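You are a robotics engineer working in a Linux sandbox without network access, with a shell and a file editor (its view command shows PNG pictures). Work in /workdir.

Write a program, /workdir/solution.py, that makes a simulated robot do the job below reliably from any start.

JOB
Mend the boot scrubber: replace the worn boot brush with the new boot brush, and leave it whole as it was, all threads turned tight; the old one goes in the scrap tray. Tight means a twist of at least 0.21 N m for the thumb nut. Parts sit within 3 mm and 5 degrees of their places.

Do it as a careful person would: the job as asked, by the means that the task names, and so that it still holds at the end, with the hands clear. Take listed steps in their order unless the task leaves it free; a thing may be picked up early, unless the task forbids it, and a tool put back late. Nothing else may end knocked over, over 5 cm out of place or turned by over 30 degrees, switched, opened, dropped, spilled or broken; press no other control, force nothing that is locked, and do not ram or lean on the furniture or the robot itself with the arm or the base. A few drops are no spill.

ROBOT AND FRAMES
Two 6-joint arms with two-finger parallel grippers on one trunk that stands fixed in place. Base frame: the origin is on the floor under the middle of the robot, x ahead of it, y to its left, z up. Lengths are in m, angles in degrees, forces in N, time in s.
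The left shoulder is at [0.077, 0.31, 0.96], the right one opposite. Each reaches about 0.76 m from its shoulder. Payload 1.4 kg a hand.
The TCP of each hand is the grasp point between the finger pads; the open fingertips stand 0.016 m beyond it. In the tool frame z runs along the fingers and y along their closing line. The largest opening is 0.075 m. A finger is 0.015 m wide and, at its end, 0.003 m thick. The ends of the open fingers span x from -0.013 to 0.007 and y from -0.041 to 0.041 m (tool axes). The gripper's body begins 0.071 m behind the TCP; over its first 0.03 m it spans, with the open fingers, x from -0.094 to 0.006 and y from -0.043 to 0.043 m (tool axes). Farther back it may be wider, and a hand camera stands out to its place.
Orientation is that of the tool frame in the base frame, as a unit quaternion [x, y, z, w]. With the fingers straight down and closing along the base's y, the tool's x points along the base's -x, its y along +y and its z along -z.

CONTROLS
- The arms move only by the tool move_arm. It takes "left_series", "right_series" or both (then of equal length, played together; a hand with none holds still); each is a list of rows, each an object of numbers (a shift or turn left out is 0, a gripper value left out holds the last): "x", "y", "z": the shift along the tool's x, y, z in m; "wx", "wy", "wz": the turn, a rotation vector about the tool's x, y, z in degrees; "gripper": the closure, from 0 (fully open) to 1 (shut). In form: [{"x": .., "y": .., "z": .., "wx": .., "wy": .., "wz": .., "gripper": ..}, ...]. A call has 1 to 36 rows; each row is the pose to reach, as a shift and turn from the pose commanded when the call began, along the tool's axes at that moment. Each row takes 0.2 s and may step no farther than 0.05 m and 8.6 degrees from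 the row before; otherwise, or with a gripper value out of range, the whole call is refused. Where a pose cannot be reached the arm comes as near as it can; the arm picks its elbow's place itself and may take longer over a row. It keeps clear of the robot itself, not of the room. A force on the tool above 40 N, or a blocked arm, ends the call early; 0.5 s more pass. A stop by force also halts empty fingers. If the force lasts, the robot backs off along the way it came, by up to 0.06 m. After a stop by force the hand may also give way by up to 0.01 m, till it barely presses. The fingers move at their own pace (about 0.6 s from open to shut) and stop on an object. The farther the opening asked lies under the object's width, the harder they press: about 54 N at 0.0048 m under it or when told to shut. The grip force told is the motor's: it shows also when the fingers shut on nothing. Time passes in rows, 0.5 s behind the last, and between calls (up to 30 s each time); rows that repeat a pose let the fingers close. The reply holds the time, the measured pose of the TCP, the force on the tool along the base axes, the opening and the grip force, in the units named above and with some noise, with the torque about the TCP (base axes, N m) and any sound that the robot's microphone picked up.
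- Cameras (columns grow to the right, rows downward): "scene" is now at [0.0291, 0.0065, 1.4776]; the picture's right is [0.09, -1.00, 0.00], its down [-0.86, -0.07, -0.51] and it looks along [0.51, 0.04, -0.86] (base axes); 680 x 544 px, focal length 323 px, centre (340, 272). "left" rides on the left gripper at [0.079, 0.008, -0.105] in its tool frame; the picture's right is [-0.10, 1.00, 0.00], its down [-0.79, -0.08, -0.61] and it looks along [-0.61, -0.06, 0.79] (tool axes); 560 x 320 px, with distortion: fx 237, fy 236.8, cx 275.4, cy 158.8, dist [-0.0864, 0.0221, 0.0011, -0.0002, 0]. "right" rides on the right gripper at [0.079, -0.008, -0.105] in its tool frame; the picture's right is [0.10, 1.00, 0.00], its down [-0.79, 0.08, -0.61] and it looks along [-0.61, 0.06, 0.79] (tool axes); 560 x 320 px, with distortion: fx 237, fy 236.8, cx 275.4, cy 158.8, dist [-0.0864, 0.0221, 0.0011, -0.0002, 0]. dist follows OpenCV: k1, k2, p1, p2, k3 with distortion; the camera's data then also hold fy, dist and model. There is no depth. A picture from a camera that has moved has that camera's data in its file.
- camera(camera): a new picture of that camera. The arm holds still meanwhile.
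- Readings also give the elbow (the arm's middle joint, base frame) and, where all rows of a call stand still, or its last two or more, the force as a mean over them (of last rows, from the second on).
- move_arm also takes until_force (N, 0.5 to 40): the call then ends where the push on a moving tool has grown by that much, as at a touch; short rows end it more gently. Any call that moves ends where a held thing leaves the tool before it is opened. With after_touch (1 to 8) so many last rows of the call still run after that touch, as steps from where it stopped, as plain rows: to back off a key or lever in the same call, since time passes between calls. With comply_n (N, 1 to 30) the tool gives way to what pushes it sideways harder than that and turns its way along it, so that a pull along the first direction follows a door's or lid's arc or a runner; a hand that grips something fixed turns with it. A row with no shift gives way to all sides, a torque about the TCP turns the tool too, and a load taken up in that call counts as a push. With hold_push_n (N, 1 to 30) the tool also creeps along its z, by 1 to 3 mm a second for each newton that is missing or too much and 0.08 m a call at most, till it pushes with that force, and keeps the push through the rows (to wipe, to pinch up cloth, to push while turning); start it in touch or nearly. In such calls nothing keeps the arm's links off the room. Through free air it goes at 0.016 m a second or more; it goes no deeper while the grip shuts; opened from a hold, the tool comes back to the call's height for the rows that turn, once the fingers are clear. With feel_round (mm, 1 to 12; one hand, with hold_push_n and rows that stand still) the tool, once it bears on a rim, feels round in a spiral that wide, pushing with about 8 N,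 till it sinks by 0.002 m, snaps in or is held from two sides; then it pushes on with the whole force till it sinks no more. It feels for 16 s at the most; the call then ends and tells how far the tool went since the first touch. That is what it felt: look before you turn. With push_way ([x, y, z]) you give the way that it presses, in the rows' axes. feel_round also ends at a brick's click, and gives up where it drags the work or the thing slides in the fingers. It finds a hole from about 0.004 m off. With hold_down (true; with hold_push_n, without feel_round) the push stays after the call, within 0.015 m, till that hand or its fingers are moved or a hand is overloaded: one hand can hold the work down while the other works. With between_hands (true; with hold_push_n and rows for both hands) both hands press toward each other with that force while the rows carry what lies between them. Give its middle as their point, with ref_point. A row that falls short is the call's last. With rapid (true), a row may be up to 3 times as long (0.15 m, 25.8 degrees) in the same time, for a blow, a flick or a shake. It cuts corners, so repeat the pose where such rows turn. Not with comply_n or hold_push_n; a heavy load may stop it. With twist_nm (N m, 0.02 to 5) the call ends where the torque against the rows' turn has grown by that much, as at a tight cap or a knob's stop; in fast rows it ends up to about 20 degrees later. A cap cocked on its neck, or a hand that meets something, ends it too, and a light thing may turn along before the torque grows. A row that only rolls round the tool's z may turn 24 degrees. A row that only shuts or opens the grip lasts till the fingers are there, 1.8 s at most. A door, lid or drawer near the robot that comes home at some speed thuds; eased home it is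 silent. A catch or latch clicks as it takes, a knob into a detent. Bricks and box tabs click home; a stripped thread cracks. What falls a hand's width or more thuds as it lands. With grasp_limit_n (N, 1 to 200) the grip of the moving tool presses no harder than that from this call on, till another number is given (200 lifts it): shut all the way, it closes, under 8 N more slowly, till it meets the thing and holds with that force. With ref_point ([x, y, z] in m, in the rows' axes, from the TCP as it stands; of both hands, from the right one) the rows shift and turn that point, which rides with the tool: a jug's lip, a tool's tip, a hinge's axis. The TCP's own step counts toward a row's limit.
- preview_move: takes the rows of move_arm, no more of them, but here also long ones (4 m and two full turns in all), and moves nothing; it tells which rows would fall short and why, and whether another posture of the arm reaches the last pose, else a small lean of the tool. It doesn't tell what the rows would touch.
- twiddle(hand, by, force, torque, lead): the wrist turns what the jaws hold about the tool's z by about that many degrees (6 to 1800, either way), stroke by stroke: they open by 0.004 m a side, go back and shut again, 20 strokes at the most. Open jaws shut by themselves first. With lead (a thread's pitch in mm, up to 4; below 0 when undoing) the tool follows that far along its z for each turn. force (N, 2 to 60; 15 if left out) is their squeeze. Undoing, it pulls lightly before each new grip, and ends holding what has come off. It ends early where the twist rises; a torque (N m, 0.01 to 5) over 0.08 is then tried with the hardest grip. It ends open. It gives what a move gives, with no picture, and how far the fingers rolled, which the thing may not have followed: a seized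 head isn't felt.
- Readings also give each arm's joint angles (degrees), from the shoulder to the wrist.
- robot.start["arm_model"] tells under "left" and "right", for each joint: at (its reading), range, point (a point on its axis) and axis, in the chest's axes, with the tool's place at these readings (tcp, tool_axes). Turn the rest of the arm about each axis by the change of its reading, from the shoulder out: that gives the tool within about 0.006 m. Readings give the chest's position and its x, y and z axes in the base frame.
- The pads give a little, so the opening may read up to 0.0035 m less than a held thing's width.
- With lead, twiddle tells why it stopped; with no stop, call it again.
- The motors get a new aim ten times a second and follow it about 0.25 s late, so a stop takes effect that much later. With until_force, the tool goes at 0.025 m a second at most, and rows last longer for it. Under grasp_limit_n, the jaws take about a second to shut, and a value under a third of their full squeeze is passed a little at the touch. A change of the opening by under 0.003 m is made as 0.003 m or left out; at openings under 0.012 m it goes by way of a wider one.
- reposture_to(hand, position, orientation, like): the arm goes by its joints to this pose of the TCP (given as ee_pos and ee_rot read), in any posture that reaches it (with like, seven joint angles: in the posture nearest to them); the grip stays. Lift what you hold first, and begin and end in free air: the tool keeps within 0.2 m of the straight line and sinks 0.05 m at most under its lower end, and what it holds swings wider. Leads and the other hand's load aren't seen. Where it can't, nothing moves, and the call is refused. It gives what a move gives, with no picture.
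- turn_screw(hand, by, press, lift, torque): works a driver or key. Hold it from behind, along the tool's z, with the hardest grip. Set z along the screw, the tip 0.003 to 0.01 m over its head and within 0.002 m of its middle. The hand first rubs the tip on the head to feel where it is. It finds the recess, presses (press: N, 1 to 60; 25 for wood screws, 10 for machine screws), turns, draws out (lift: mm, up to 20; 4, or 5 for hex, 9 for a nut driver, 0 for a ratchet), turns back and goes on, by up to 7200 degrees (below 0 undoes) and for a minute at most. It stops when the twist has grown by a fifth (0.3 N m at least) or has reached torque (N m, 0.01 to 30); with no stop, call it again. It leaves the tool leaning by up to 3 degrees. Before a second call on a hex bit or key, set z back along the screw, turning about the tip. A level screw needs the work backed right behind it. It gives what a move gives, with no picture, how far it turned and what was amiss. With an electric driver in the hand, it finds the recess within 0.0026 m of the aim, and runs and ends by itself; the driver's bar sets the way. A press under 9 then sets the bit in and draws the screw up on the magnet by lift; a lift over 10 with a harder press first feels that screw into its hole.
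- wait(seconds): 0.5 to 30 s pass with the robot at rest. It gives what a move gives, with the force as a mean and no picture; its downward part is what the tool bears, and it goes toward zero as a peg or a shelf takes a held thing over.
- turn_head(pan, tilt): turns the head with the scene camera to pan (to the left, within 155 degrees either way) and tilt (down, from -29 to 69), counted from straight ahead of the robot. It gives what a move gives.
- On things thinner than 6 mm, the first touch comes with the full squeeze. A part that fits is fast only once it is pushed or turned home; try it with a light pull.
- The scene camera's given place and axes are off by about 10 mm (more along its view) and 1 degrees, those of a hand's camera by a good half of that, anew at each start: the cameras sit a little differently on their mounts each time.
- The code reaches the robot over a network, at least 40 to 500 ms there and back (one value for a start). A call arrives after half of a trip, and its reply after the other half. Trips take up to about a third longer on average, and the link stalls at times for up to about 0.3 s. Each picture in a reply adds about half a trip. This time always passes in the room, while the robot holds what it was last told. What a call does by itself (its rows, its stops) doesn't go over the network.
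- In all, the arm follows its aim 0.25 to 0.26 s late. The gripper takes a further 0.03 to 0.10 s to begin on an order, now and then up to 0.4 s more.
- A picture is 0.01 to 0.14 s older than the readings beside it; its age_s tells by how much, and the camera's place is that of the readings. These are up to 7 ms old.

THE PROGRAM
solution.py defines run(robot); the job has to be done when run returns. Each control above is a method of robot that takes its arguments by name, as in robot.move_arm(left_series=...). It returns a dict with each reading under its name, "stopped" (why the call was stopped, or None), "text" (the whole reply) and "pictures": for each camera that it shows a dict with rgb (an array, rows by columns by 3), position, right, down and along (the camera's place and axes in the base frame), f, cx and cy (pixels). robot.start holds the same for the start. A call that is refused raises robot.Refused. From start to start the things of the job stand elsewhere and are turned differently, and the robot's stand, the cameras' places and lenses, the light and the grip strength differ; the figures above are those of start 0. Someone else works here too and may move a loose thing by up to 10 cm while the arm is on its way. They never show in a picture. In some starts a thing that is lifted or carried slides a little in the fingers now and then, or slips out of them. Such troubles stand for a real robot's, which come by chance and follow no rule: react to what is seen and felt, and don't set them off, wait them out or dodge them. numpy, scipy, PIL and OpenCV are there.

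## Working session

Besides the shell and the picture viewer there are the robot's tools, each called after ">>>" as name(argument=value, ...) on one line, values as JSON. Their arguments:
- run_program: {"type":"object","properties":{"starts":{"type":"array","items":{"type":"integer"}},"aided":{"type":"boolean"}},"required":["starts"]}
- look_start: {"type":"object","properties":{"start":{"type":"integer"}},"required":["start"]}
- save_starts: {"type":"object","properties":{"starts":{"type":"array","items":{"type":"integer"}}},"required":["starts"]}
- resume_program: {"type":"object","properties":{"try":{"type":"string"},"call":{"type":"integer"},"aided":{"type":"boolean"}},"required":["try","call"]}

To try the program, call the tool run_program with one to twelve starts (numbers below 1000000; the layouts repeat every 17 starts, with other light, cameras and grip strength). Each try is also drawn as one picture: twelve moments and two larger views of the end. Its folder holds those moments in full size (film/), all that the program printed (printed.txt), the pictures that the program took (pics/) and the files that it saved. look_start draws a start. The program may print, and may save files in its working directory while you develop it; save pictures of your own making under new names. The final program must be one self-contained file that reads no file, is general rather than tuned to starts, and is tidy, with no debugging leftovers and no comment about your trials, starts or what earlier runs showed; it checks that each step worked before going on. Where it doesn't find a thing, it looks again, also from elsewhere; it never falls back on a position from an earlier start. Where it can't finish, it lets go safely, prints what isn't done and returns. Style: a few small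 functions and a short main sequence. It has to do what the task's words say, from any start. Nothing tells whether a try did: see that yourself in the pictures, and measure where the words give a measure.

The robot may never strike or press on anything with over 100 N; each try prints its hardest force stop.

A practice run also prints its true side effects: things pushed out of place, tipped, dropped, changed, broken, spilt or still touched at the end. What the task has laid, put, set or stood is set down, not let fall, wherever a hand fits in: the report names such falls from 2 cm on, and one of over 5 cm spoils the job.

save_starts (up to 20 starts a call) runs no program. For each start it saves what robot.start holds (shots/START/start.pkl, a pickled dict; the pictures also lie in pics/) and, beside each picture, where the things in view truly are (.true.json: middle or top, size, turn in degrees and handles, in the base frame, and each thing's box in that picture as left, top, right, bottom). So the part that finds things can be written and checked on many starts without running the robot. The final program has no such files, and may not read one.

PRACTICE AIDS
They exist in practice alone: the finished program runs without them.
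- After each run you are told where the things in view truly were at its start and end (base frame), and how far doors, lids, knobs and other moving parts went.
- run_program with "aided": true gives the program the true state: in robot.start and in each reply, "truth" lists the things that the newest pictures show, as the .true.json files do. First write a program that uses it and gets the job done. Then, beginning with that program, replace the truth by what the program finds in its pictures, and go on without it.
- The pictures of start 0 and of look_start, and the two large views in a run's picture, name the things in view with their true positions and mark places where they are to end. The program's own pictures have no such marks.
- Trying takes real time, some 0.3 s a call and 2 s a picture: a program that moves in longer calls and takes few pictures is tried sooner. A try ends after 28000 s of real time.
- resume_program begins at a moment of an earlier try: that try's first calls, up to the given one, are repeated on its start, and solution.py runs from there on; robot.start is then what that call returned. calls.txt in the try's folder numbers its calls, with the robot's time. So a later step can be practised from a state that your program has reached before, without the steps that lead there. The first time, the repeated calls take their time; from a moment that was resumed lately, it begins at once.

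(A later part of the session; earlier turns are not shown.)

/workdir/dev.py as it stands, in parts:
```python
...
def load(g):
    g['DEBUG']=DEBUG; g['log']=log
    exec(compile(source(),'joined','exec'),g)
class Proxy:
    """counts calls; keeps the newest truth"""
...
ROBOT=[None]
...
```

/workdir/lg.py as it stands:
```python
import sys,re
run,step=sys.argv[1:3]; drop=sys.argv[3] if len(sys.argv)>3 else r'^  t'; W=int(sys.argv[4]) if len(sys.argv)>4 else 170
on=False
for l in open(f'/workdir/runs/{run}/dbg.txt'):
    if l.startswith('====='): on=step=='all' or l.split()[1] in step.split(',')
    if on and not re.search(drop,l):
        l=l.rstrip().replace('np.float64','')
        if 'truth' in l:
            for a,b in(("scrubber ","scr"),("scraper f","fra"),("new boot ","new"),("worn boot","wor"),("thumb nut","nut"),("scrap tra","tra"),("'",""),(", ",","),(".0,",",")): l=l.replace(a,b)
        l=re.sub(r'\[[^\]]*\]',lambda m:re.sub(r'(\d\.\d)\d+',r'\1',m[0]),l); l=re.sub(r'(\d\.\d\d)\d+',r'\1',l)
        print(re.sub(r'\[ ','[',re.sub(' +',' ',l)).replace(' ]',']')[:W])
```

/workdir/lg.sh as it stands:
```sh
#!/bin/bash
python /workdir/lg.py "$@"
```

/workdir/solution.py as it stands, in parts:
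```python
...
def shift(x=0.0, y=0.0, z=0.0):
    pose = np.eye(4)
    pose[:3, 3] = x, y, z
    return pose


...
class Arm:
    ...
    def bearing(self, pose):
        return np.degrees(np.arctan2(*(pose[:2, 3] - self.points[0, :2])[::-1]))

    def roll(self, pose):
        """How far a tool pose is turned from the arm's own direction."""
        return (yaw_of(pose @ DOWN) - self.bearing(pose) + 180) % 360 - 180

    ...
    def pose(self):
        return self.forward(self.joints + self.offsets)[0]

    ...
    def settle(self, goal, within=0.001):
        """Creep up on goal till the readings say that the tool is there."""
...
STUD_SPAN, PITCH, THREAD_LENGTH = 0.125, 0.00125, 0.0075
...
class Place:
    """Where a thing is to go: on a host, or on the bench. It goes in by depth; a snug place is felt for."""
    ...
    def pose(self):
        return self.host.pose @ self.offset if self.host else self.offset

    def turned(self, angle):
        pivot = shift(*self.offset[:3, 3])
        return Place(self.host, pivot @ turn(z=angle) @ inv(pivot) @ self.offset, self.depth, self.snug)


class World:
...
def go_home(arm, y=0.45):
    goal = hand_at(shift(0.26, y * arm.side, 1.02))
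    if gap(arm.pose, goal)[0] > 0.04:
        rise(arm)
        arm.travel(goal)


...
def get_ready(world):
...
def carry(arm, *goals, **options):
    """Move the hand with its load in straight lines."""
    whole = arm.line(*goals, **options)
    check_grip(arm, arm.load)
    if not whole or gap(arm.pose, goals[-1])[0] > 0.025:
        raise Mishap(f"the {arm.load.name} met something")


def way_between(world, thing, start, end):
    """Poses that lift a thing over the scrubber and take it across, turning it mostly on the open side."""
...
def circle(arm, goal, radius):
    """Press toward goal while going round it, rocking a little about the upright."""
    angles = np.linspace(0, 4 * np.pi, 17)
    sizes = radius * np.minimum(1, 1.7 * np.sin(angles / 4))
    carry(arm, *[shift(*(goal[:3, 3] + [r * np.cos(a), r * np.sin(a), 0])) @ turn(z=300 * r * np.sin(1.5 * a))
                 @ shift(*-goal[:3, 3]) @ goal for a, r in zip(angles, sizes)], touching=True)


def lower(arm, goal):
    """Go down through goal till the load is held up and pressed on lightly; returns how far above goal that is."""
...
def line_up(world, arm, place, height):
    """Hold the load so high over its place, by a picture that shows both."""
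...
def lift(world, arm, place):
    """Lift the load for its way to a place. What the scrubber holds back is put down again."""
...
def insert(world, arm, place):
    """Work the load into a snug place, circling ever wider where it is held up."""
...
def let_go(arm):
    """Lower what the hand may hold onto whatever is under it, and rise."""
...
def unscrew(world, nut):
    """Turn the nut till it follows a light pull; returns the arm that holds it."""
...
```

View /workdir/tmp/m.png

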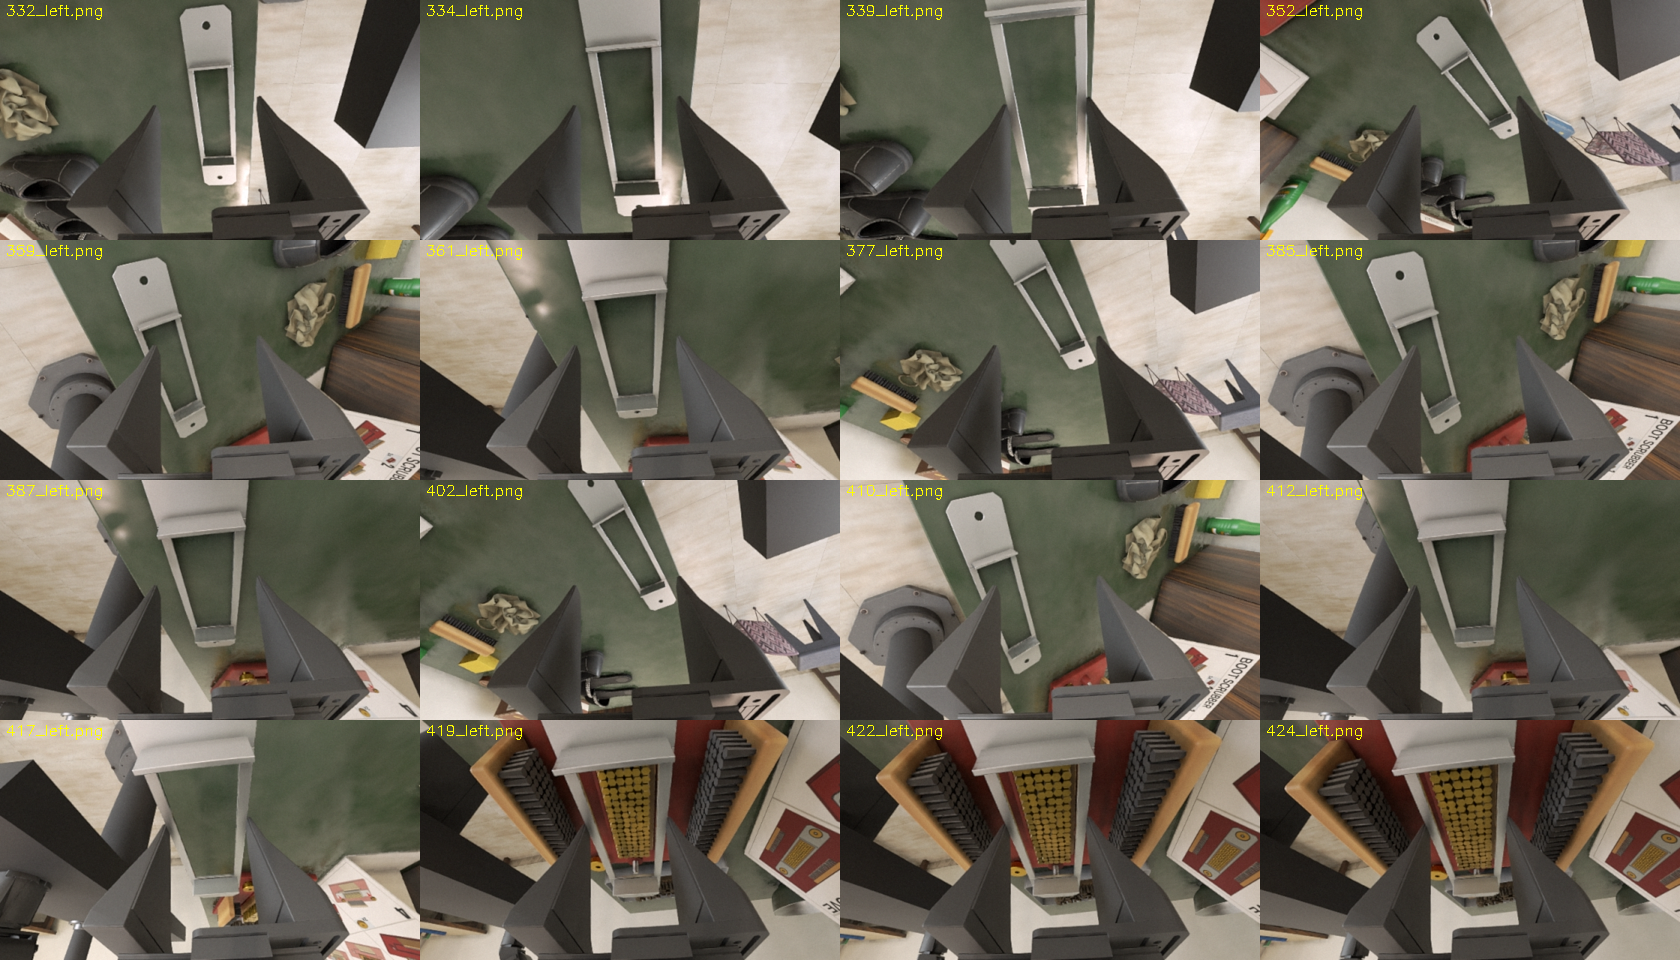

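```bash
cd /workdir; cat > al.py <<'EOF'
import sys,glob,os
run,a,b=sys.argv[1],int(sys.argv[2]),int(sys.argv[3])
P=sorted((int(os.path.basename(f)[:3]),os.path.basename(f)[4]) for f in glob.glob(f'runs/{run}/pics/*.png') if not os.path.basename(f).startswith('000'))
C=[l.split() for l in open(f'runs/{run}/calls.txt')]; k=0; last=0; on=False; out=''
for c in C:
    t=float(c[1])
    if c[3]=='camera':
        on=a<=P[k][0]<=b
        if on: out+='\n[%d%s @%s] '%(*P[k],c[0])
        k+=1
    elif on: out+='%.1f%s '%(t-last,' '.join(c[4:])[:60])
    last=t
print(out)
EOF
python al.py 043_start102 332 419; python al.py 043_start97 342 495;  python al.py 043_start103 337 513
```

```text
[332l @291] 2.1 
[334l @293] 2.0 1.3 1.6 3.1 
[339l @298] 1.8 0.9 1.1 0.9 1.4 1.6 2.3 3.5 
[349r @307] 4.4 1.9 
[352l @310] 2.4 
[354l @312] 1.6 
[356l @314] 4.3 2.3 
[359l @317] 2.1 
[361l @319] 2.1 1.3 1.6 1.7 0.9 1.1 0.9 1.3 1.5 2.1 3.5 
[374r @331] 4.7 1.7 
[377l @334] 2.4 
[379l @336] 1.6 
[381l @338] 4.5 2.5 
[385l @341] 2.3 
[387l @343] 2.1 1.3 1.6 1.7 0.9 1.1 0.9 1.5 1.5 2.1 3.5 
[399r @355] 4.4 1.7 
[402l @358] 2.4 
[404l @360] 1.6 
[407l @362] 4.4 2.6 
[410l @365] 2.3 
[412l @367] 2.1 1.3 1.6 3.2 
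[417l @372] 4.8 
[419l @374] 2.0 1.5 

[342l @301] 1.8 
[344l @303] 1.9 1.2 1.2 1.5 3.1 
[351l @309] 5.4 
[353l @311] 2.0 1.2 1.5 1.2 
[358l @316] 1.8 1.4 
[361l @319] 1.2 1.2 1.3 1.2 4.0 0.8 1.1 1.4 1.0 
[372l @329] 1.6 4.2 
[375l @332] 2.1 
[377l @334] 2.0 1.2 1.2 1.5 3.0 
[383l @340] 3.5 0.8 1.0 0.8 1.2 1.4 2.6 
[392l @348] 2.9 
[394l @350] 2.3 
[396l @352] 1.5 
[398l @354] 4.3 2.0 
[401l @357] 1.8 
[403l @359] 2.0 1.2 1.2 1.5 2.9 0.8 1.0 0.8 1.3 1.4 2.6 
[416l @371] 3.0 
[418l @373] 2.3 
[420l @375] 1.5 
[422l @377] 4.1 2.3 
[425l @380] 2.0 
[427l @382] 2.0 1.3 1.2 1.5 2.9 
[434l @388] 3.4 0.7 1.1 1.0 1.2 1.4 1.6 
[442l @396] 2.5 
[444l @398] 2.3 
[446l @400] 1.5 
[448l @402] 31.2 1.3 
[452l @405] 1.4 
[454l @407] 2.0 1.2 1.2 1.0 2.9 
[460l @413] 3.4 
[462l @415] 1.9 1.4 1.2 1.0 1.0 1.3 1.2 0.8 1.0 1.4 2.3 
[474l @427] 2.3 
[476l @429] 1.5 
[478l @431] 6.9 1.3 
[482l @434] 2.0 
[484l @436] 2.0 1.2 1.5 2.9 
[489l @441] 4.6 
[491l @443] 2.0 1.2 1.2 
[495l @447] 1.9 

[337r @297] 1.9 
[339r @299] 1.9 1.2 1.2 1.1 1.2 1.2 1.4 2.8 0.7 1.0 0.8 1.2 1.3 1.8 2.6 
[355l @315] 3.7 1.1 
[359r @318] 2.3 
[361r @320] 1.4 
[363r @322] 8.8 1.4 1.1 
[367s @326] 2.1 1.8 
[370r @329] 2.0 
[372r @331] 2.0 1.1 1.2 1.5 3.0 
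[378r @337] 2.7 
[380r @339] 1.8 1.2 
[383r @342] 1.2 1.0 0.9 1.0 1.2 0.7 1.0 1.4 1.0 
[394r @352] 1.0 0.8 
[397r @355] 2.1 
[399r @357] 2.0 1.1 1.2 1.5 3.0 
[405r @363] 4.3 0.8 1.0 0.7 1.2 1.4 2.8 4.1 
[415l @372] 3.7 2.4 
[418r @375] 2.4 
[420r @377] 1.4 
[422r @379] 31.2 1.5 
[426r @382] 1.4 
[428r @384] 1.9 1.2 1.0 2.1 
[433r @389] 3.7 
[435r @391] 1.8 1.4 1.0 1.0 1.1 1.2 1.2 0.7 1.0 1.4 2.0 
[447r @403] 2.2 
[449r @405] 1.4 
[451r @407] 4.1 1.4 
[455r @410] 1.9 
[457r @412] 1.9 1.2 1.2 1.4 3.0 
[463r @418] 4.7 
[465r @420] 1.6 
[467r @422] 1.8 
[469r @424] 1.3 1.0 1.2 1.1 4.1 0.9 1.2 4.0 1.0 1.2 1.2 4.0 0.8 0.9 1.4 1.0 
[487r @441] 4.2 2.6 
[490l @444] 2.3 
[492l @446] 2.3 
[494l @448] 1.5 
[496l @450] 31.0 1.4 
[500l @453] 1.6 
[502l @455] 2.0 1.2 1.4 2.0 
[507l @460] 2.1 
[509l @462] 1.8 1.2 1.1 
[513l @466] 1.8 
```

```bash
cd /workdir; for r in 036 043; do cat runs/${r}_*/printed.txt | grep Trying | sort | uniq -c; echo; done; for d in runs/03[0-9]_* runs/02[0-9]_*; do [ -f $d/dbg.txt ] && grep -q '^===== [0-9]* put the scraper frame back' $d/dbg.txt && echo $d $(awk '/^=====/{s=$2} /^plan scraper/{p=$5} /^MISHAP.*fingers/{printf "%s:%s%s(lean %s) ",s,$3,$4,p}' $d/dbg.txt); done | awk '{n++} NF>1{print} END{print n" runs"}'; grep -h '^=====' runs/032_start81/dbg.txt
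```

```text
      9 Trying again: neither arm can bring the scraper frame to its place.
      1 Trying again: the left nut is not where it was.
      1 Trying again: the new brush does not lie in its place.
      1 Trying again: the new brush has moved.
      2 Trying again: the new brush is not in the fingers.
      1 Trying again: the right nut does not go into its place.
      2 Trying again: the right nut is not where it was.
      2 Trying again: the scraper frame has moved.
      3 Trying again: the scraper frame is not in the fingers.
      1 Trying again: the worn brush is not in the fingers.
      2 Trying again: the worn brush is not where it was.

      3 Trying again: the left hand met something.
      1 Trying again: the left nut is not in the fingers.
      1 Trying again: the new brush has moved.
      1 Trying again: the new brush is not in the fingers.
      1 Trying again: the right nut does not go into its place.
      1 Trying again: the right nut has moved.
      2 Trying again: the right nut is not in the fingers.
      8 Trying again: the right nut lies where no hand can get at it.
      1 Trying again: the scraper frame does not lie in its place.
      9 Trying again: the scraper frame is not in the fingers.

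runs/037_start1 3:scraperframe(lean 15)
runs/037_start12 6:scraperframe(lean -15) 6:scraperframe(lean -15)
runs/037_start3 2:rightnut(lean ) 6:scraperframe(lean 15) 6:scraperframe(lean 15) 6:scraperframe(lean 25) 6:scraperframe(lean 25) 6:scraperframe(lean 10)
runs/037_start6 5:newbrush(lean -15)
runs/037_start7 4:wornbrush(lean 0) 6:scraperframe(lean 5)
runs/021_start35 4:fingersmissed(lean -20)
runs/021_start40 4:fingersmissed(lean -10)
runs/021_start49 4:fingersmissed(lean -10)
runs/023_start58 4:fingersmissed(lean 5)
38 runs
===== 0 find the parts
===== 1 take off the left nut
===== 2 take off the right nut
===== 3 take off the scraper frame
===== 4 put the worn brush in the scrap tray
===== 5 fit the new brush
===== 6 put the scraper frame back
===== 7 screw the left nut tight
===== 8 screw the right nut tight
```

```bash
cd /workdir; python al.py 043_start99 55 900 | tr '\n' ' ' | sed 's/ @[0-9]*//g; s/\([0-9]\.[0-9] \)\{12,\}/... /g' | fold -w 4000; echo; echo;  python al.py 043_start105 55 900 | tr '\n' ' ' | sed 's/ @[0-9]*//g; s/\([0-9]\.[0-9] \)\{16,\}/... /g'
```

```text
 [57s] 1.5 4.4  [61l] 1.5  [63l] ...  [126l] 5.9  [129l] 2.0  [131l] 1.1 1.0 1.0 1.0 1.1 0.8 1.0 1.4 0.8  [142l] 3.9 1.0 2.6  [146r] 1.3  [148r] ...  [210r] 5.1  [213r] 2.0  [215r] 1.1 1.0 1.0 1.0 1.1 0.8 1.0 1.4 0.8  [225r] 1.8 2.4 1.1  [229s] 2.9 4.6  [232l] 1.6  [234l] 2.0 1.1 1.5 2.0  [239l] 4.5  [242l] 1.8 1.4  [245l] 1.1 1.0 1.2 1.1 0.8 1.0 1.4 1.1  [254l] 1.2 3.3  [257r] 1.6  [259r] 2.0 1.2 1.1 1.4 1.5 2.4  [267r] 5.3  [269r] 2.0 1.2  [272r] ...  [288r] 2.0 1.0 2.5  [292l] 1.7  [294l] 1.9 1.2 1.1 1.5 3.1  [301l] 4.4  [303l] 2.0 1.1 1.2  [307l] 1.7 1.2 1.2 1.2  [312l] 1.4 1.0 1.2 1.2 1.1 4.1 0.7 1.0 1.4 1.0  [324l] 1.1 4.0  [327l] 2.0  [329l] 2.0 1.1 1.2 1.5 3.0  [336l] 4.6  [338l] 1.7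  [340l] 1.8 1.2 1.1 1.2 1.2  [346l] ...  [361l] 1.5 1.2  [364l] 1.7  [366l] 2.0 1.2 1.0 2.0  [371l] 2.4  [373l] 1.8 1.2  [376l] 1.8 1.2  [380l] 1.4 1.0 1.0 1.0 0.9 1.2 4.0 0.8 0.8 1.4 0.8  [392l] 1.3 2.4  [395l] 1.2  [397l] ...  [457r] 4.2 0.8 3.1  [461l] 1.4  [463l] ...  [479r] 1.7  [481r] 2.1 1.2 1.2 1.0 1.8  [487r] 2.2  [489r] 1.9  [491r] 1.8 1.2  [494r] ...  [509r] 1.6 2.2  [512r] 1.3  [514r] ...  

 [55s] 1.7 4.1  [59l] 1.5  [61l] ...  [138l] 4.5  [140l] 2.0 1.3 1.2 1.2  [146l] 1.2 1.3 1.0 1.2 1.2 1.0 1.0 1.4 0.8  [157l] 3.8 1.0 3.4  [161r] 1.6  [164r] ...  [223r] 5.4  [225r] 2.1 1.2  [229r] 1.2 1.1 1.0 1.0 1.2 0.9 1.0 1.4 0.8  [239r] 1.9 3.2 1.1  [243s] 2.2 4.4  [246l] 1.7  [248l] 2.0 1.3 1.2 1.2 1.2 1.3 1.5 2.2  [258l] 3.4  [260l] 1.9 1.3 1.2  [264l] 1.1 1.3 1.2 1.2 0.8 1.0 1.5 1.0  [273l] 2.3 1.0 4.3  [278r] 1.6  [280r] 2.0 1.2 1.5 1.1 1.2 1.2 1.2 1.3 1.5 2.4  [291r] 5.0  [294r] 2.0  [296r] 1.2 1.0 1.0 1.1 1.0 1.0 1.0 1.0 1.0 1.3 1.2 0.8 1.0 1.4 1.1  [312r] 2.2 1.0 2.6  [317l] 1.7  [319l] 2.0 1.2 1.7 3.1  [324l] 5.1  [326l] 2.1 1.7 1.6 1.6 1.0 0.8 1.1 0.8 1.0 1.4 1.5  [339l] 2.6  [341l] 2.3  [343l] 1.5  [345l] 3.5 1.4  [348l] 1.6  [350l] 2.0 1.2 1.3 1.5 2.4  [357l] 2.4  [359l] 2.0 1.5  [362l] 1.8 1.2  [365l] 1.2 1.1 1.0 1.2 4.0 0.9 1.0 1.5 1.0  [375l] 1.6 3.0  [379l] 2.0  [381l] 2.0 1.2 1.3 1.2 1.2 1.2 1.5 3.1  [390l] 3.4  [392l] 1.7 1.2 1.4 1.3  [397l] 1.8  [399l] 1.5 1.0 1.2 1.2 1.2 4.1 1.0 1.0 1.3 1.2 4.1 0.8 1.0 1.5 1.0  [416l] 1.6 1.6  [419l] 1.7  [421l] 2.1 1.3 1.0 1.8  [427l] 2.2  [429l] 1.9  [431l] 1.9  [433l] ...  [454l] 1.8 1.3 1.2 1.2  [459l] ...  [481l] 1.9 1.2 1.2  [485l] ...  [504l] 1.8 1.3  [507l] 1.4 1.3 1.2 1.2 1.1 1.2 1.2 1.3 1.2 4.0 0.9 1.0 1.4 0.8  [523l] 1.6 2.3  [526l] 1.3  [528l] ...  [594r] 1.7  [596r] 2.1 1.2 1.3 1.2 1.5 1.8  [603r] 2.3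  [605r] 1.7  [607r] 1.9  [609r] ...  [631r] 1.8 1.3 1.2  [635r] ...  [658r] 1.8 1.3 1.2 1.2  [663r] ...  [683r] 1.8  [685r] ...  [708r] 3.5  [710r] 1.9 1.2  [713r] 1.1 1.1 1.0 1.0 1.2 0.8 1.0 1.5 0.8  [724r] 2.7 3.7  [727l] 4.5 2.1  [730r] 2.3  [732r] 1.5  [734r] 1.5  [736r] 2.3  [738r] 1.5  [740r] 4.4 1.0  [743r] 1.8  [745r] 1.9 1.2 1.1 2.8  [750r] 3.7  [752r] 2.1 1.2 1.2 1.3 1.2  [758r] 1.9 1.2 1.2  [762r] ...  [783r] 1.6 2.3  [786r] 1.3  [788r] ... 12.0 1.0 3.2 1.5 1.2 0.9 0.9 0.8 0.8 1.0 1.5 3.6  
```

```bash
cd /workdir; python al.py 043_start105 427 528; python al.py 043_start105 603 790; cd runs/043_start105/pics; python - <<'EOF'
import cv2,numpy as np
o=[]
for n in ('431_left','433_left','459_left','507_left','607_right','609_right','685_right','762_right'):
    im=cv2.imread(f'{n}.png')[80:200,215:355]; im=cv2.resize(im,None,fx=3,fy=3,interpolation=cv2.INTER_CUBIC); cv2.putText(im,n,(5,15),0,.5,(0,255,255)); o.append(im)
cv2.imwrite('/workdir/tmp/m.png',np.vstack([np.hstack(o[:4]),np.hstack(o[4:])]))
EOF
```

```text
[427l @382] 2.2 
[429l @384] 1.9 
[431l @386] 1.9 
[433l @388] 1.4 1.0 1.1 1.2 4.1 1.0 1.2 4.1 1.0 1.2 4.1 1.0 1.2 4.1 1.0 1.4 1.2 1.3 1.2 
[454l @408] 1.8 1.3 1.2 1.2 
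[459l @413] 1.5 1.4 1.2 1.2 1.2 1.1 1.0 1.2 4.1 1.0 1.2 4.0 1.1 1.2 4.1 1.0 1.2 4.1 1.0 1.4 
[481l @434] 1.9 1.2 1.2 
[485l @438] 1.4 1.2 1.1 1.2 1.2 4.2 1.0 1.2 4.1 1.0 1.2 4.1 1.0 1.3 4.0 1.0 1.5 
[504l @456] 1.8 1.3 
[507l @459] 1.4 1.3 1.2 1.2 1.1 1.2 1.2 1.3 1.2 4.0 0.9 1.0 1.4 0.8 
[523l @474] 1.6 2.3 
[526l @477] 1.3 
[528l @479] 1.1 1.9 1.1 3.0 1.0 3.4 1.2 1.2 1.5 3.1 1.0 3.2 1.2 1.3 1.5 3.0 1.0 3.3 1.5 3.1 1.0 3.2 1.0 3.2 1.0 3.3 1.0 3.0 1.5 3.2 1.1 3.0 1.4 3.3 1.0 3.0 1.0 3.3 1.5 3.1 1.4 3.3 1.5 7.9 1.4 3.5 1.0 8.7 1.0 3.3 1.5 1.9 0.8 0.8 0.8 0.8 0.8 1.1 1.4 3.5 1.0 3.3 

[603r @551] 2.3 
[605r @553] 1.7 
[607r @555] 1.9 
[609r @557] 1.5 1.2 1.2 1.0 1.3 1.2 4.1 1.0 1.2 4.1 1.0 1.2 4.1 1.0 1.2 4.1 1.0 1.4 1.2 1.2 
[631r @578] 1.8 1.3 1.2 
[635r @582] 1.4 1.2 1.1 1.0 1.2 4.1 1.0 1.2 4.1 1.0 1.2 4.1 1.0 1.2 4.1 1.0 1.4 1.5 1.2 1.3 1.5 
[658r @604] 1.8 1.3 1.2 1.2 
[663r @609] 1.5 1.2 1.0 1.2 1.4 4.1 1.0 1.2 4.1 1.0 1.2 4.1 1.0 1.2 4.1 1.0 1.4 1.2 1.3 
[683r @629] 1.8 
[685r @631] 1.5 1.2 1.2 1.2 1.3 1.0 1.0 1.3 4.0 1.0 1.2 4.1 1.0 1.2 4.1 1.0 1.2 4.1 1.1 0.8 4.1 
[708r @653] 3.5 
[710r @655] 1.9 1.2 
[713r @658] 1.1 1.1 1.0 1.0 1.2 0.8 1.0 1.5 0.8 
[724r @668] 2.7 3.7 
[727l @671] 4.5 2.1 
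[730r @674] 2.3 
[732r @676] 1.5 
[734r @678] 1.5 
[736r @680] 2.3 
[738r @682] 1.5 
[740r @684] 4.4 1.0 
[743r @687] 1.8 
[745r @689] 1.9 1.2 1.1 2.8 
[750r @694] 3.7 
[752r @696] 2.1 1.2 1.2 1.3 1.2 
[758r @702] 1.9 1.2 1.2 
[762r @706] 1.5 1.2 1.2 1.3 1.2 1.0 1.2 1.2 4.1 1.0 1.2 4.1 1.0 1.3 4.0 0.8 1.0 1.5 0.8 
[783r @726] 1.6 2.3 
[786r @729] 1.3 
[788r @731] 1.2 1.9 1.0 3.0 1.1 3.2 1.0 3.1 1.0 3.2 1.1 3.0 1.0 3.2 1.6 3.0 1.0 3.2 1.1 3.0 1.0 3.3 1.0 3.0 1.0 3.3 1.0 3.1 1.0 3.2 1.5 3.1 1.0 3.2 1.0 3.2 1.0 3.3 1.1 7.9 1.0 3.2 1.5 12.0 1.0 3.2 1.5 1.2 0.9 0.9 0.8 0.8 1.0 1.5 3.6 
```

View /workdir/tmp/m.png

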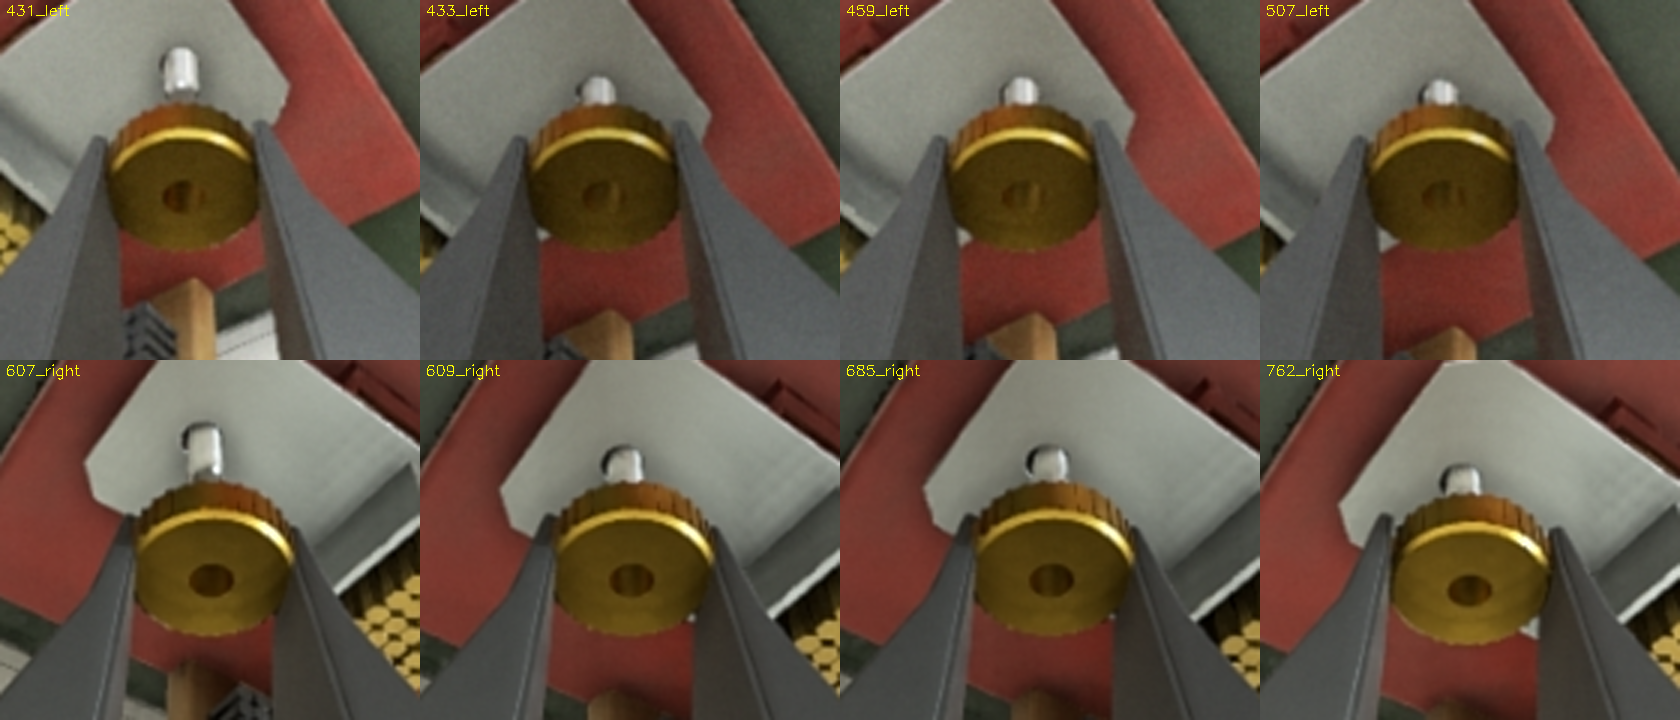

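```bash
cd /workdir; python - <<'EOF'
import glob,re
for r in ('036','043'):
  for d in sorted(glob.glob(f'runs/{r}_*')):
    C=[l.split() for l in open(d+'/calls.txt')]; T=[float(c[1]) for c in C]; s=''
    for k in range(1,len(C)):
        dt=T[k]-T[k-1]
        if C[k][3]=='camera': s+='|'
        elif 3.85<dt<4.35 and C[k-1][3]!='camera' and C[k+1][3]!='camera' and T[k]>450: s+='o'
    print(d[5:],re.sub(r'\|+',lambda m:' ' if len(m[0])>2 else ',',s),end=' ;; ')
  print()
EOF
for d in runs/037_*; do echo $d $(awk '/^=====/{s=$2} s>=7 && /^circled/{printf "%s:%s ",s,$0}' $d/dbg.txt | sed 's/circled//g; s/\(\.[0-9]\)[0-9]*/\1/g' | cut -c1-330); done
```

```text
036_start82  o o o oooo,o o  ;; 036_start83  o o oooo o ooo ;; 036_start84   ;; 036_start85  oo o o o  ;; 036_start86  o o o oooo,o  ;; runs/037_start1
runs/037_start10
runs/037_start12
runs/037_start14
runs/037_start2
runs/037_start3
runs/037_start5
runs/037_start6
runs/037_start7
runs/037_start9Traceback (most recent call last):
  File "<stdin>", line 8, in <module>
IndexError: list index out of range
```

```bash
cd /workdir; python - <<'EOF'
import glob,re
for r in ('036','043'):
  for d in sorted(glob.glob(f'runs/{r}_*')):
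    C=[l.split() for l in open(d+'/calls.txt')]; T=[float(c[1]) for c in C]; s=''
    for k in range(1,len(C)-1):
        dt=T[k]-T[k-1]
        if C[k][3]=='camera': s+='|'
        elif 3.85<dt<4.35 and C[k-1][3]!='camera' and C[k+1][3]!='camera' and T[k]>450: s+='o'
    print(d[9:],re.sub(r'\|+',lambda m:' ' if len(m[0])>2 else ',',s),end=' ;; ')
  print()
EOF
for d in $(grep -l '^===== 8' runs/03*/dbg.txt runs/02[5-9]*/dbg.txt); do echo ${d:5:11} $(awk '/^=====/{s=$2} s>=7 && /^circled/{printf "%s:%s ",s,$0}' $d | sed 's/circled//g; s/\(\.[0-9]\)[0-9]*/\1/g' | cut -c1-230); done
```

```text
start82  o o o oooo,o o  ;; start83  o o oooo o ooo ;; start84   ;; start85  oo o o o  ;; start86  o o o oooo,o  ;; start87  o o o o  ;; start88  oo o o  ;; start89  o oooo,o oooo,oooo oo  ;; start90  o oooo,oooo,oo o o  ;; start91   ;; start92  o o oo oooo,oooo,oooo,oooo o  ;; start93  o oooo,oooo,oooo,oo o o oooo  ;; 
start100  oo oo o oo  ;; start101  oo o o  ;; start102  o o o o o  ;; start103  o ooo o o oooo,o  ;; start104  o o o o  ;; start105  o oo oooo,oooo,oooo,o oooo,oooo,oooo,oooo ooo  ;; start94  oooo,o o o o o  ;; start95  o o o oooo,o  ;; start96  o o o oooo,o  ;; start97  o o o  ;; start98  oooo ooo o o ooo ;; start99  o o o  ;; 
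032_start66 7: [-0.7 -0.7 1.1] 8: [ 0.1 0.1 -0.4]
032_start67 7: [ 0.5 -1.4 -0.4] 8: [-0.0 -0.6 -0.3]
032_start68 7: [-0.2 0.5 -1.8] 8: [1.0 0.3 9.6 ] 8: [1.5 0.3 9.6] 8: [1.3 1.3 9.9] 8: [1.0 0.9 9.8 ] 8: [-1.5 1.6 0.3]
032_start69 7: [ 2.2 -0.5 8.5] 7: [ 2.1 -0.5 8.5] 7: [ 2.3 -0.7 8.7] 7: [ 2.6 -0.8 8.7 ] 7: [0.4 0.1 5.8] 7: [ 0.5 -0.2 5.6] 7: [ 0.9 -0.2 5.6] 7: [ 1.0 -0.6 5.7] 7: [ 2.4 -1.1 7.3] 7: [ 2.4 -1.0 7.3] 7: [ 2.3 -0.9 7.3] 7: [ 2.5 -1.
032_start71 7: [ 0.0 -0.7 -2.8 ] 8: [-0.9 -0.1 -0.8]
032_start73 7: [ 1.2 1.2 -2.8] 8: [2.7 1.6 9.0] 8: [1.9 1.4 9.3] 8: [2.5 1.3 9.3] 8: [1.6 0.5 9.0] 8: [-1.2 -0.9 -0.2]
032_start74 7: [-0.0 -0.4 -0.3] 8: [-1.7 0.3 -0.5]
032_start76 7: [-0.2 0.5 -1.5] 8: [ 0.3 -0.3 -0.5 ] 8: [ 0.1 -0.6 -0.9 ]
032_start81 7: [ 0.9 0.7 -2.2] 8: [ 0.7 0.9 -1.6]
```

```bash
cd /workdir; grep -n 'hold_push_n' src/*.py; for a in "032_start68 8" "032_start73 8" "032_start69 7"; do echo "## $a"; ./lg.sh $a '^  t|^trail|^input' 130 | awk '/^plan/{p=1} /^put/{p=0} p' | grep -v 'look scrubber' | head -42 | sed 's/ fit (.*//' | tr '\n' ';' | cut -c1-2300; echo; done
```

```text
src/d_arm.py:115:        if not whole or "hold_push_n" in options:
## 032_start68 8
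plan right nut right 5 0 -32.45 -5.49;plan right nut right 5 0 -32.45 -5.49;look right nut 1.0 [-0.0 0.0 0.2 0.0 -0.1 -0.0];look right nut 0.95 [-0.1 -0.0 0.3 -0.0 -0.0 0.0];settle 2 2.1;look right nut 0.97 [-0.5 -0.0 -0.2 -0.0 0.8 -0.];look right nut 0.82 [0.2 -0.0 0.0 -0.0 -0.3 -0.0];settle 2 3.3;settle 4 2.1;look right nut 0.85 [0.0 0.0 -0.0 -0.0 -0.3 -0.];settle 2 3.0;settle 3 3.0;aligned [0.6 -0.9 14.0]; truth 499 (scr,438,-30,819,-102,0) (new,438,-30,821,78,0) (fra,438,-31,828,-102,0) (nut,464,92,828,-173,0) (nut,413,-151,849,-162;lower 9.0 [1.5 1.0 11.8];lower 4.0 [1.5 -0.1 9.1];lower -1.0 [1.1 1.1 8.9];circled [1.0 0.3 9.6];lower 4.6 [1.5 -0.8 9.5];lower -0.4 [1.1 0.6 8.8];circled [1.5 0.3 9.6];lower 4.7 [1.0 1.0 9.4];lower -0.3 [1.5 -0.1 8.9];circled [1.3 1.3 9.9];lower 4.9 [1.9 -0.5 9.3];lower -0.1 [0.9 1.4 9.0];circled [1.0 0.9 9.8];look right nut 0.82 [0.1 0.0 -0.0 -0.0 -0.1 -0.];settle 3 2.2;settle 4 2.6;look right nut 0.84 [0.1 0.0 -0.2 -0.0 0.0 0.];aligned [-0.6 -0.0 13.6]; truth 523 (scr,438,-30,819,-102,0) (new,438,-30,821,78,0) (fra,438,-31,828,-102,0) (nut,464,92,828,-173,0) (nut,412,-152,849,-162;lower 8.7 [0.0 -0.3 8.1];lower 3.7 [0.0 -0.1 7.6];lower -1.3 [-1.0 0.0 0.2];lower -6.3 [-0.7 -0.2 0.0];lower -11.3 [-1.3 1.5 -0.2];circled [-1.5 1.6 0.3];look right nut 0.86 [-0.6 0.0 0.2 0.0 -0.0 0.0];

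## 032_start73 8
plan right nut right 5 0 -24.96 -17.59;plan right nut right 5 0 -24.96 -17.59;look right nut 0.97 [0.3 -0.6 0.1 0.0 -0.0 0.0];look right nut 0.86 [-0.2 -0.4 0.3 0.0 -0.1 -0.0];look right nut 0.94 [-0.6 0.1 0.3 -0.0 0.0 0.];look right nut 0.88 [-0.1 -0.0 0.3 0. -0.4 -0.];look right nut 0.75 [-0.2 0. 0.2 -0.0 0.2 -0.0];aligned [-0.0 -0.3 13.4]; truth 451 (scr,428,99,819,-100,0) (new,428,98,821,80,0) (fra,428,98,828,-100,0) (nut,449,222,828,161,0) (nut,407,-24,849,-24,1) (;lower 8.4 [1.3 1.5 11.9];lower 3.4 [3.4 2.0 9.2];lower -1.6 [3.0 2.3 9.0];circled [2.7 1.6 9.0];lower 4.1 [3.0 1.4 9.2];lower -0.9 [2.8 2.0 9.];circled [1.9 1.4 9.3];lower 4.3 [2.1 0.9 9.3];lower -0.7 [2.2 1.0 9.0];circled [2.5 1.3 9.3];lower 4.3 [2.0 1.5 9.1];lower -0.7 [2.4 1.5 9.];circled [1.6 0.5 9.0];look right nut 0.79 [-0.2 -0.0 0.3 -0.0 -0.1 -0.];look right nut 0.74 [-0.2 -0.0 0.1 -0.0 0.1 -0.];aligned [-0.0 0.4 13.8]; truth 471 (scr,428,99,819,-100,0) (new,428,98,821,80,0) (fra,428,98,828,-100,0) (nut,449,222,828,161,0) (nut,407,-23,849,-24,0) (;lower 8.8 [0.1 0.4 9.6];lower 3.8 [0.2 -1.6 6.0];lower -1.2 [-1.3 -0.5 -0.2];lower -6.2 [-0.4 -1.6 -0.4];lower -11.2 [-1.3 -0.6 -0.6];circled [-1.2 -0.9 -0.2];look right nut 0.88 [-0.3 -0.2 0.2 0.0 -0.0 0.0];

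## 032_start69 7
plan left nut left 5 0 10.90 5.64;plan left nut left 5 0 10.90 5.64;look left nut 0.91 [0.0 -0.1 0.2 -0.0 -0.0 0.1];look left nut 0.85 [-0.1 0.0 0.3 -0.0 -0.0 0.0];look left nut 1.0 [0.1 -0.1 -0.5 0.0 1.2 0.];look left nut 0.73 [0.0 0.0 0.2 0.0 -0.9 0.];look left nut 0.7 [-0.1 0. 0.1 0. -0.6 -0.];aligned [-0.1 -0.9 13.5]; truth 395 (scr,303,86,819,-95,0) (new,304,85,821,-95,0) (fra,304,85,828,-95,0) (nut,315,211,850,-103,1) (nut,227,-33,807,176,0) (;lower 8.6 [2.4 -0.6 9.3];lower 3.6 [2.1 -1.5 8.6];lower -1.4 [2.2 -0.5 8.1];circled [2.2 -0.5 8.5];lower 3.5 [2.2 -1.2 8.1];lower -1.5 [2.0 -0.5 8.1];circled [2.1 -0.5 8.5];lower 3.5 [1.9 -1.3 8.3];lower -1.5 [2.4 -0.2 8.2];circled [2.3 -0.7 8.7];lower 3.7 [2.2 -1.2 8.5];lower -1.3 [2.5 -0.3 8.2];circled [2.6 -0.8 8.7];look left nut 0.72 [-0.0 0.0 0.0 0. -0.1 -0.];look left nut 0.67 [-0.1 0. 0.0 -0. 0.1 -0.];aligned [0.2 0.1 13.9]; truth 415 (scr,303,86,819,-95,0) (new,304,85,821,-95,0) (fra,304,85,828,-95,0) (nut,310,210,854,-103,1) (nut,227,-33,807,176,0) (;lower 8.9 [0.2 -0.9 9.1];lower 3.9 [0.2 0.1 5.5];lower -1.1 [0.3 0.4 5.3];lower -6.1 [0.1 -0.7 5.0];circled [0.4 0.1 5.8];lower 0.9 [0.3 0.2 5.5];lower -4.1 [0.1 -0.8 4.9];circled [0.5 -0.2 5.6];lower 0.6 [0.7 0.0 5.4];lower -4.4 [0.7 -0.0 5.2];circled [0.9 -0.2 5.6];lower 0.6 [0.9 -0.2 5.4];lower -4.4 [1.0 -0.0 5.2];circled [1.0 -0.6 5.7];look left nut 0.89 [0.1 -0.0 -0.0 0.0 0.5 -0.];look left nut 0.78 [-0.1 -0. 0.1 0. -0.2 0.];
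```

```bash
cd /workdir; cat > tmp/ins_exp.py <<'EOF'
import sys,pickle,traceback; sys.path.insert(0,'/workdir')
import dev; dev.load(globals()); dev.SAVE[0]=False
def attempt(arm,goal,radii,press,gain):
    aim=goal
    for k,radius in enumerate(radii):
        left=lower(arm,aim)
        if left<0.0045: return k
        aim=shift(*gain*(goal-arm.pose)[:2,3])@aim
        circle(arm,shift(z=left-press)@aim,radius)
    return 4 if lower(arm,aim)<0.0045 else 9
VAR=dict(old=((.0031,.0031,.004,.005),.006,0), fix=((.0031,.0031,.004,.005),.006,1), wide=((.005,.006,.0075,.009),.006,0.7), light=((.004,.005,.006,.007),.003,0.7))
def run(robot):
    w=World(dev.Proxy(robot)); dev.ROBOT[0]=w.robot
    rng=np.random.default_rng(int(robot.start['left_ee_pos'][1]*1e5))
    get_ready(w); nut=w.nuts[int(rng.integers(2))]; arm=unscrew(w,nut)
    stud=Place(w.base,w.seats[nut]@shift(z=THREAD_LENGTH),0.0095,snug=True)
    res={k:[] for k in VAR}
    try:
        lift(w,arm,stud); 
        yaw=arm.bearing(stud.pose); lean=0
        nut.pose=arm.pose@inv(arm.grasp)
        place=min((stud.turned(a) for a in nut.turns),key=lambda p:abs(arm.roll(p.pose@arm.grasp)))
        carry(arm,*[p@arm.grasp for p in way_between(w,nut,nut.pose,place.pose)])
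        line_up(w,arm,place,place.depth+.016)
        for n in range(5):
            a=rng.uniform(0,6.28); off=shift(.0022*np.cos(a),.0022*np.sin(a))
            line_up(w,arm,place,place.depth+.005)
            for k,v in VAR.items():
                goal=off@place.pose@arm.grasp
                arm.settle(shift(z=place.depth+.004)@goal)
                res[k].append(attempt(arm,goal,*v))
                carry(arm,shift(z=place.depth+.012)@place.pose@arm.grasp,speed=.04)
    except Exception as e: print('FAILED',repr(e))
    print(nut.name,res)
    for a in w.arms: let_go(a); go_home(a)
EOF
cp tmp/ins_exp.py solution.py
```

```text
(no output)
```

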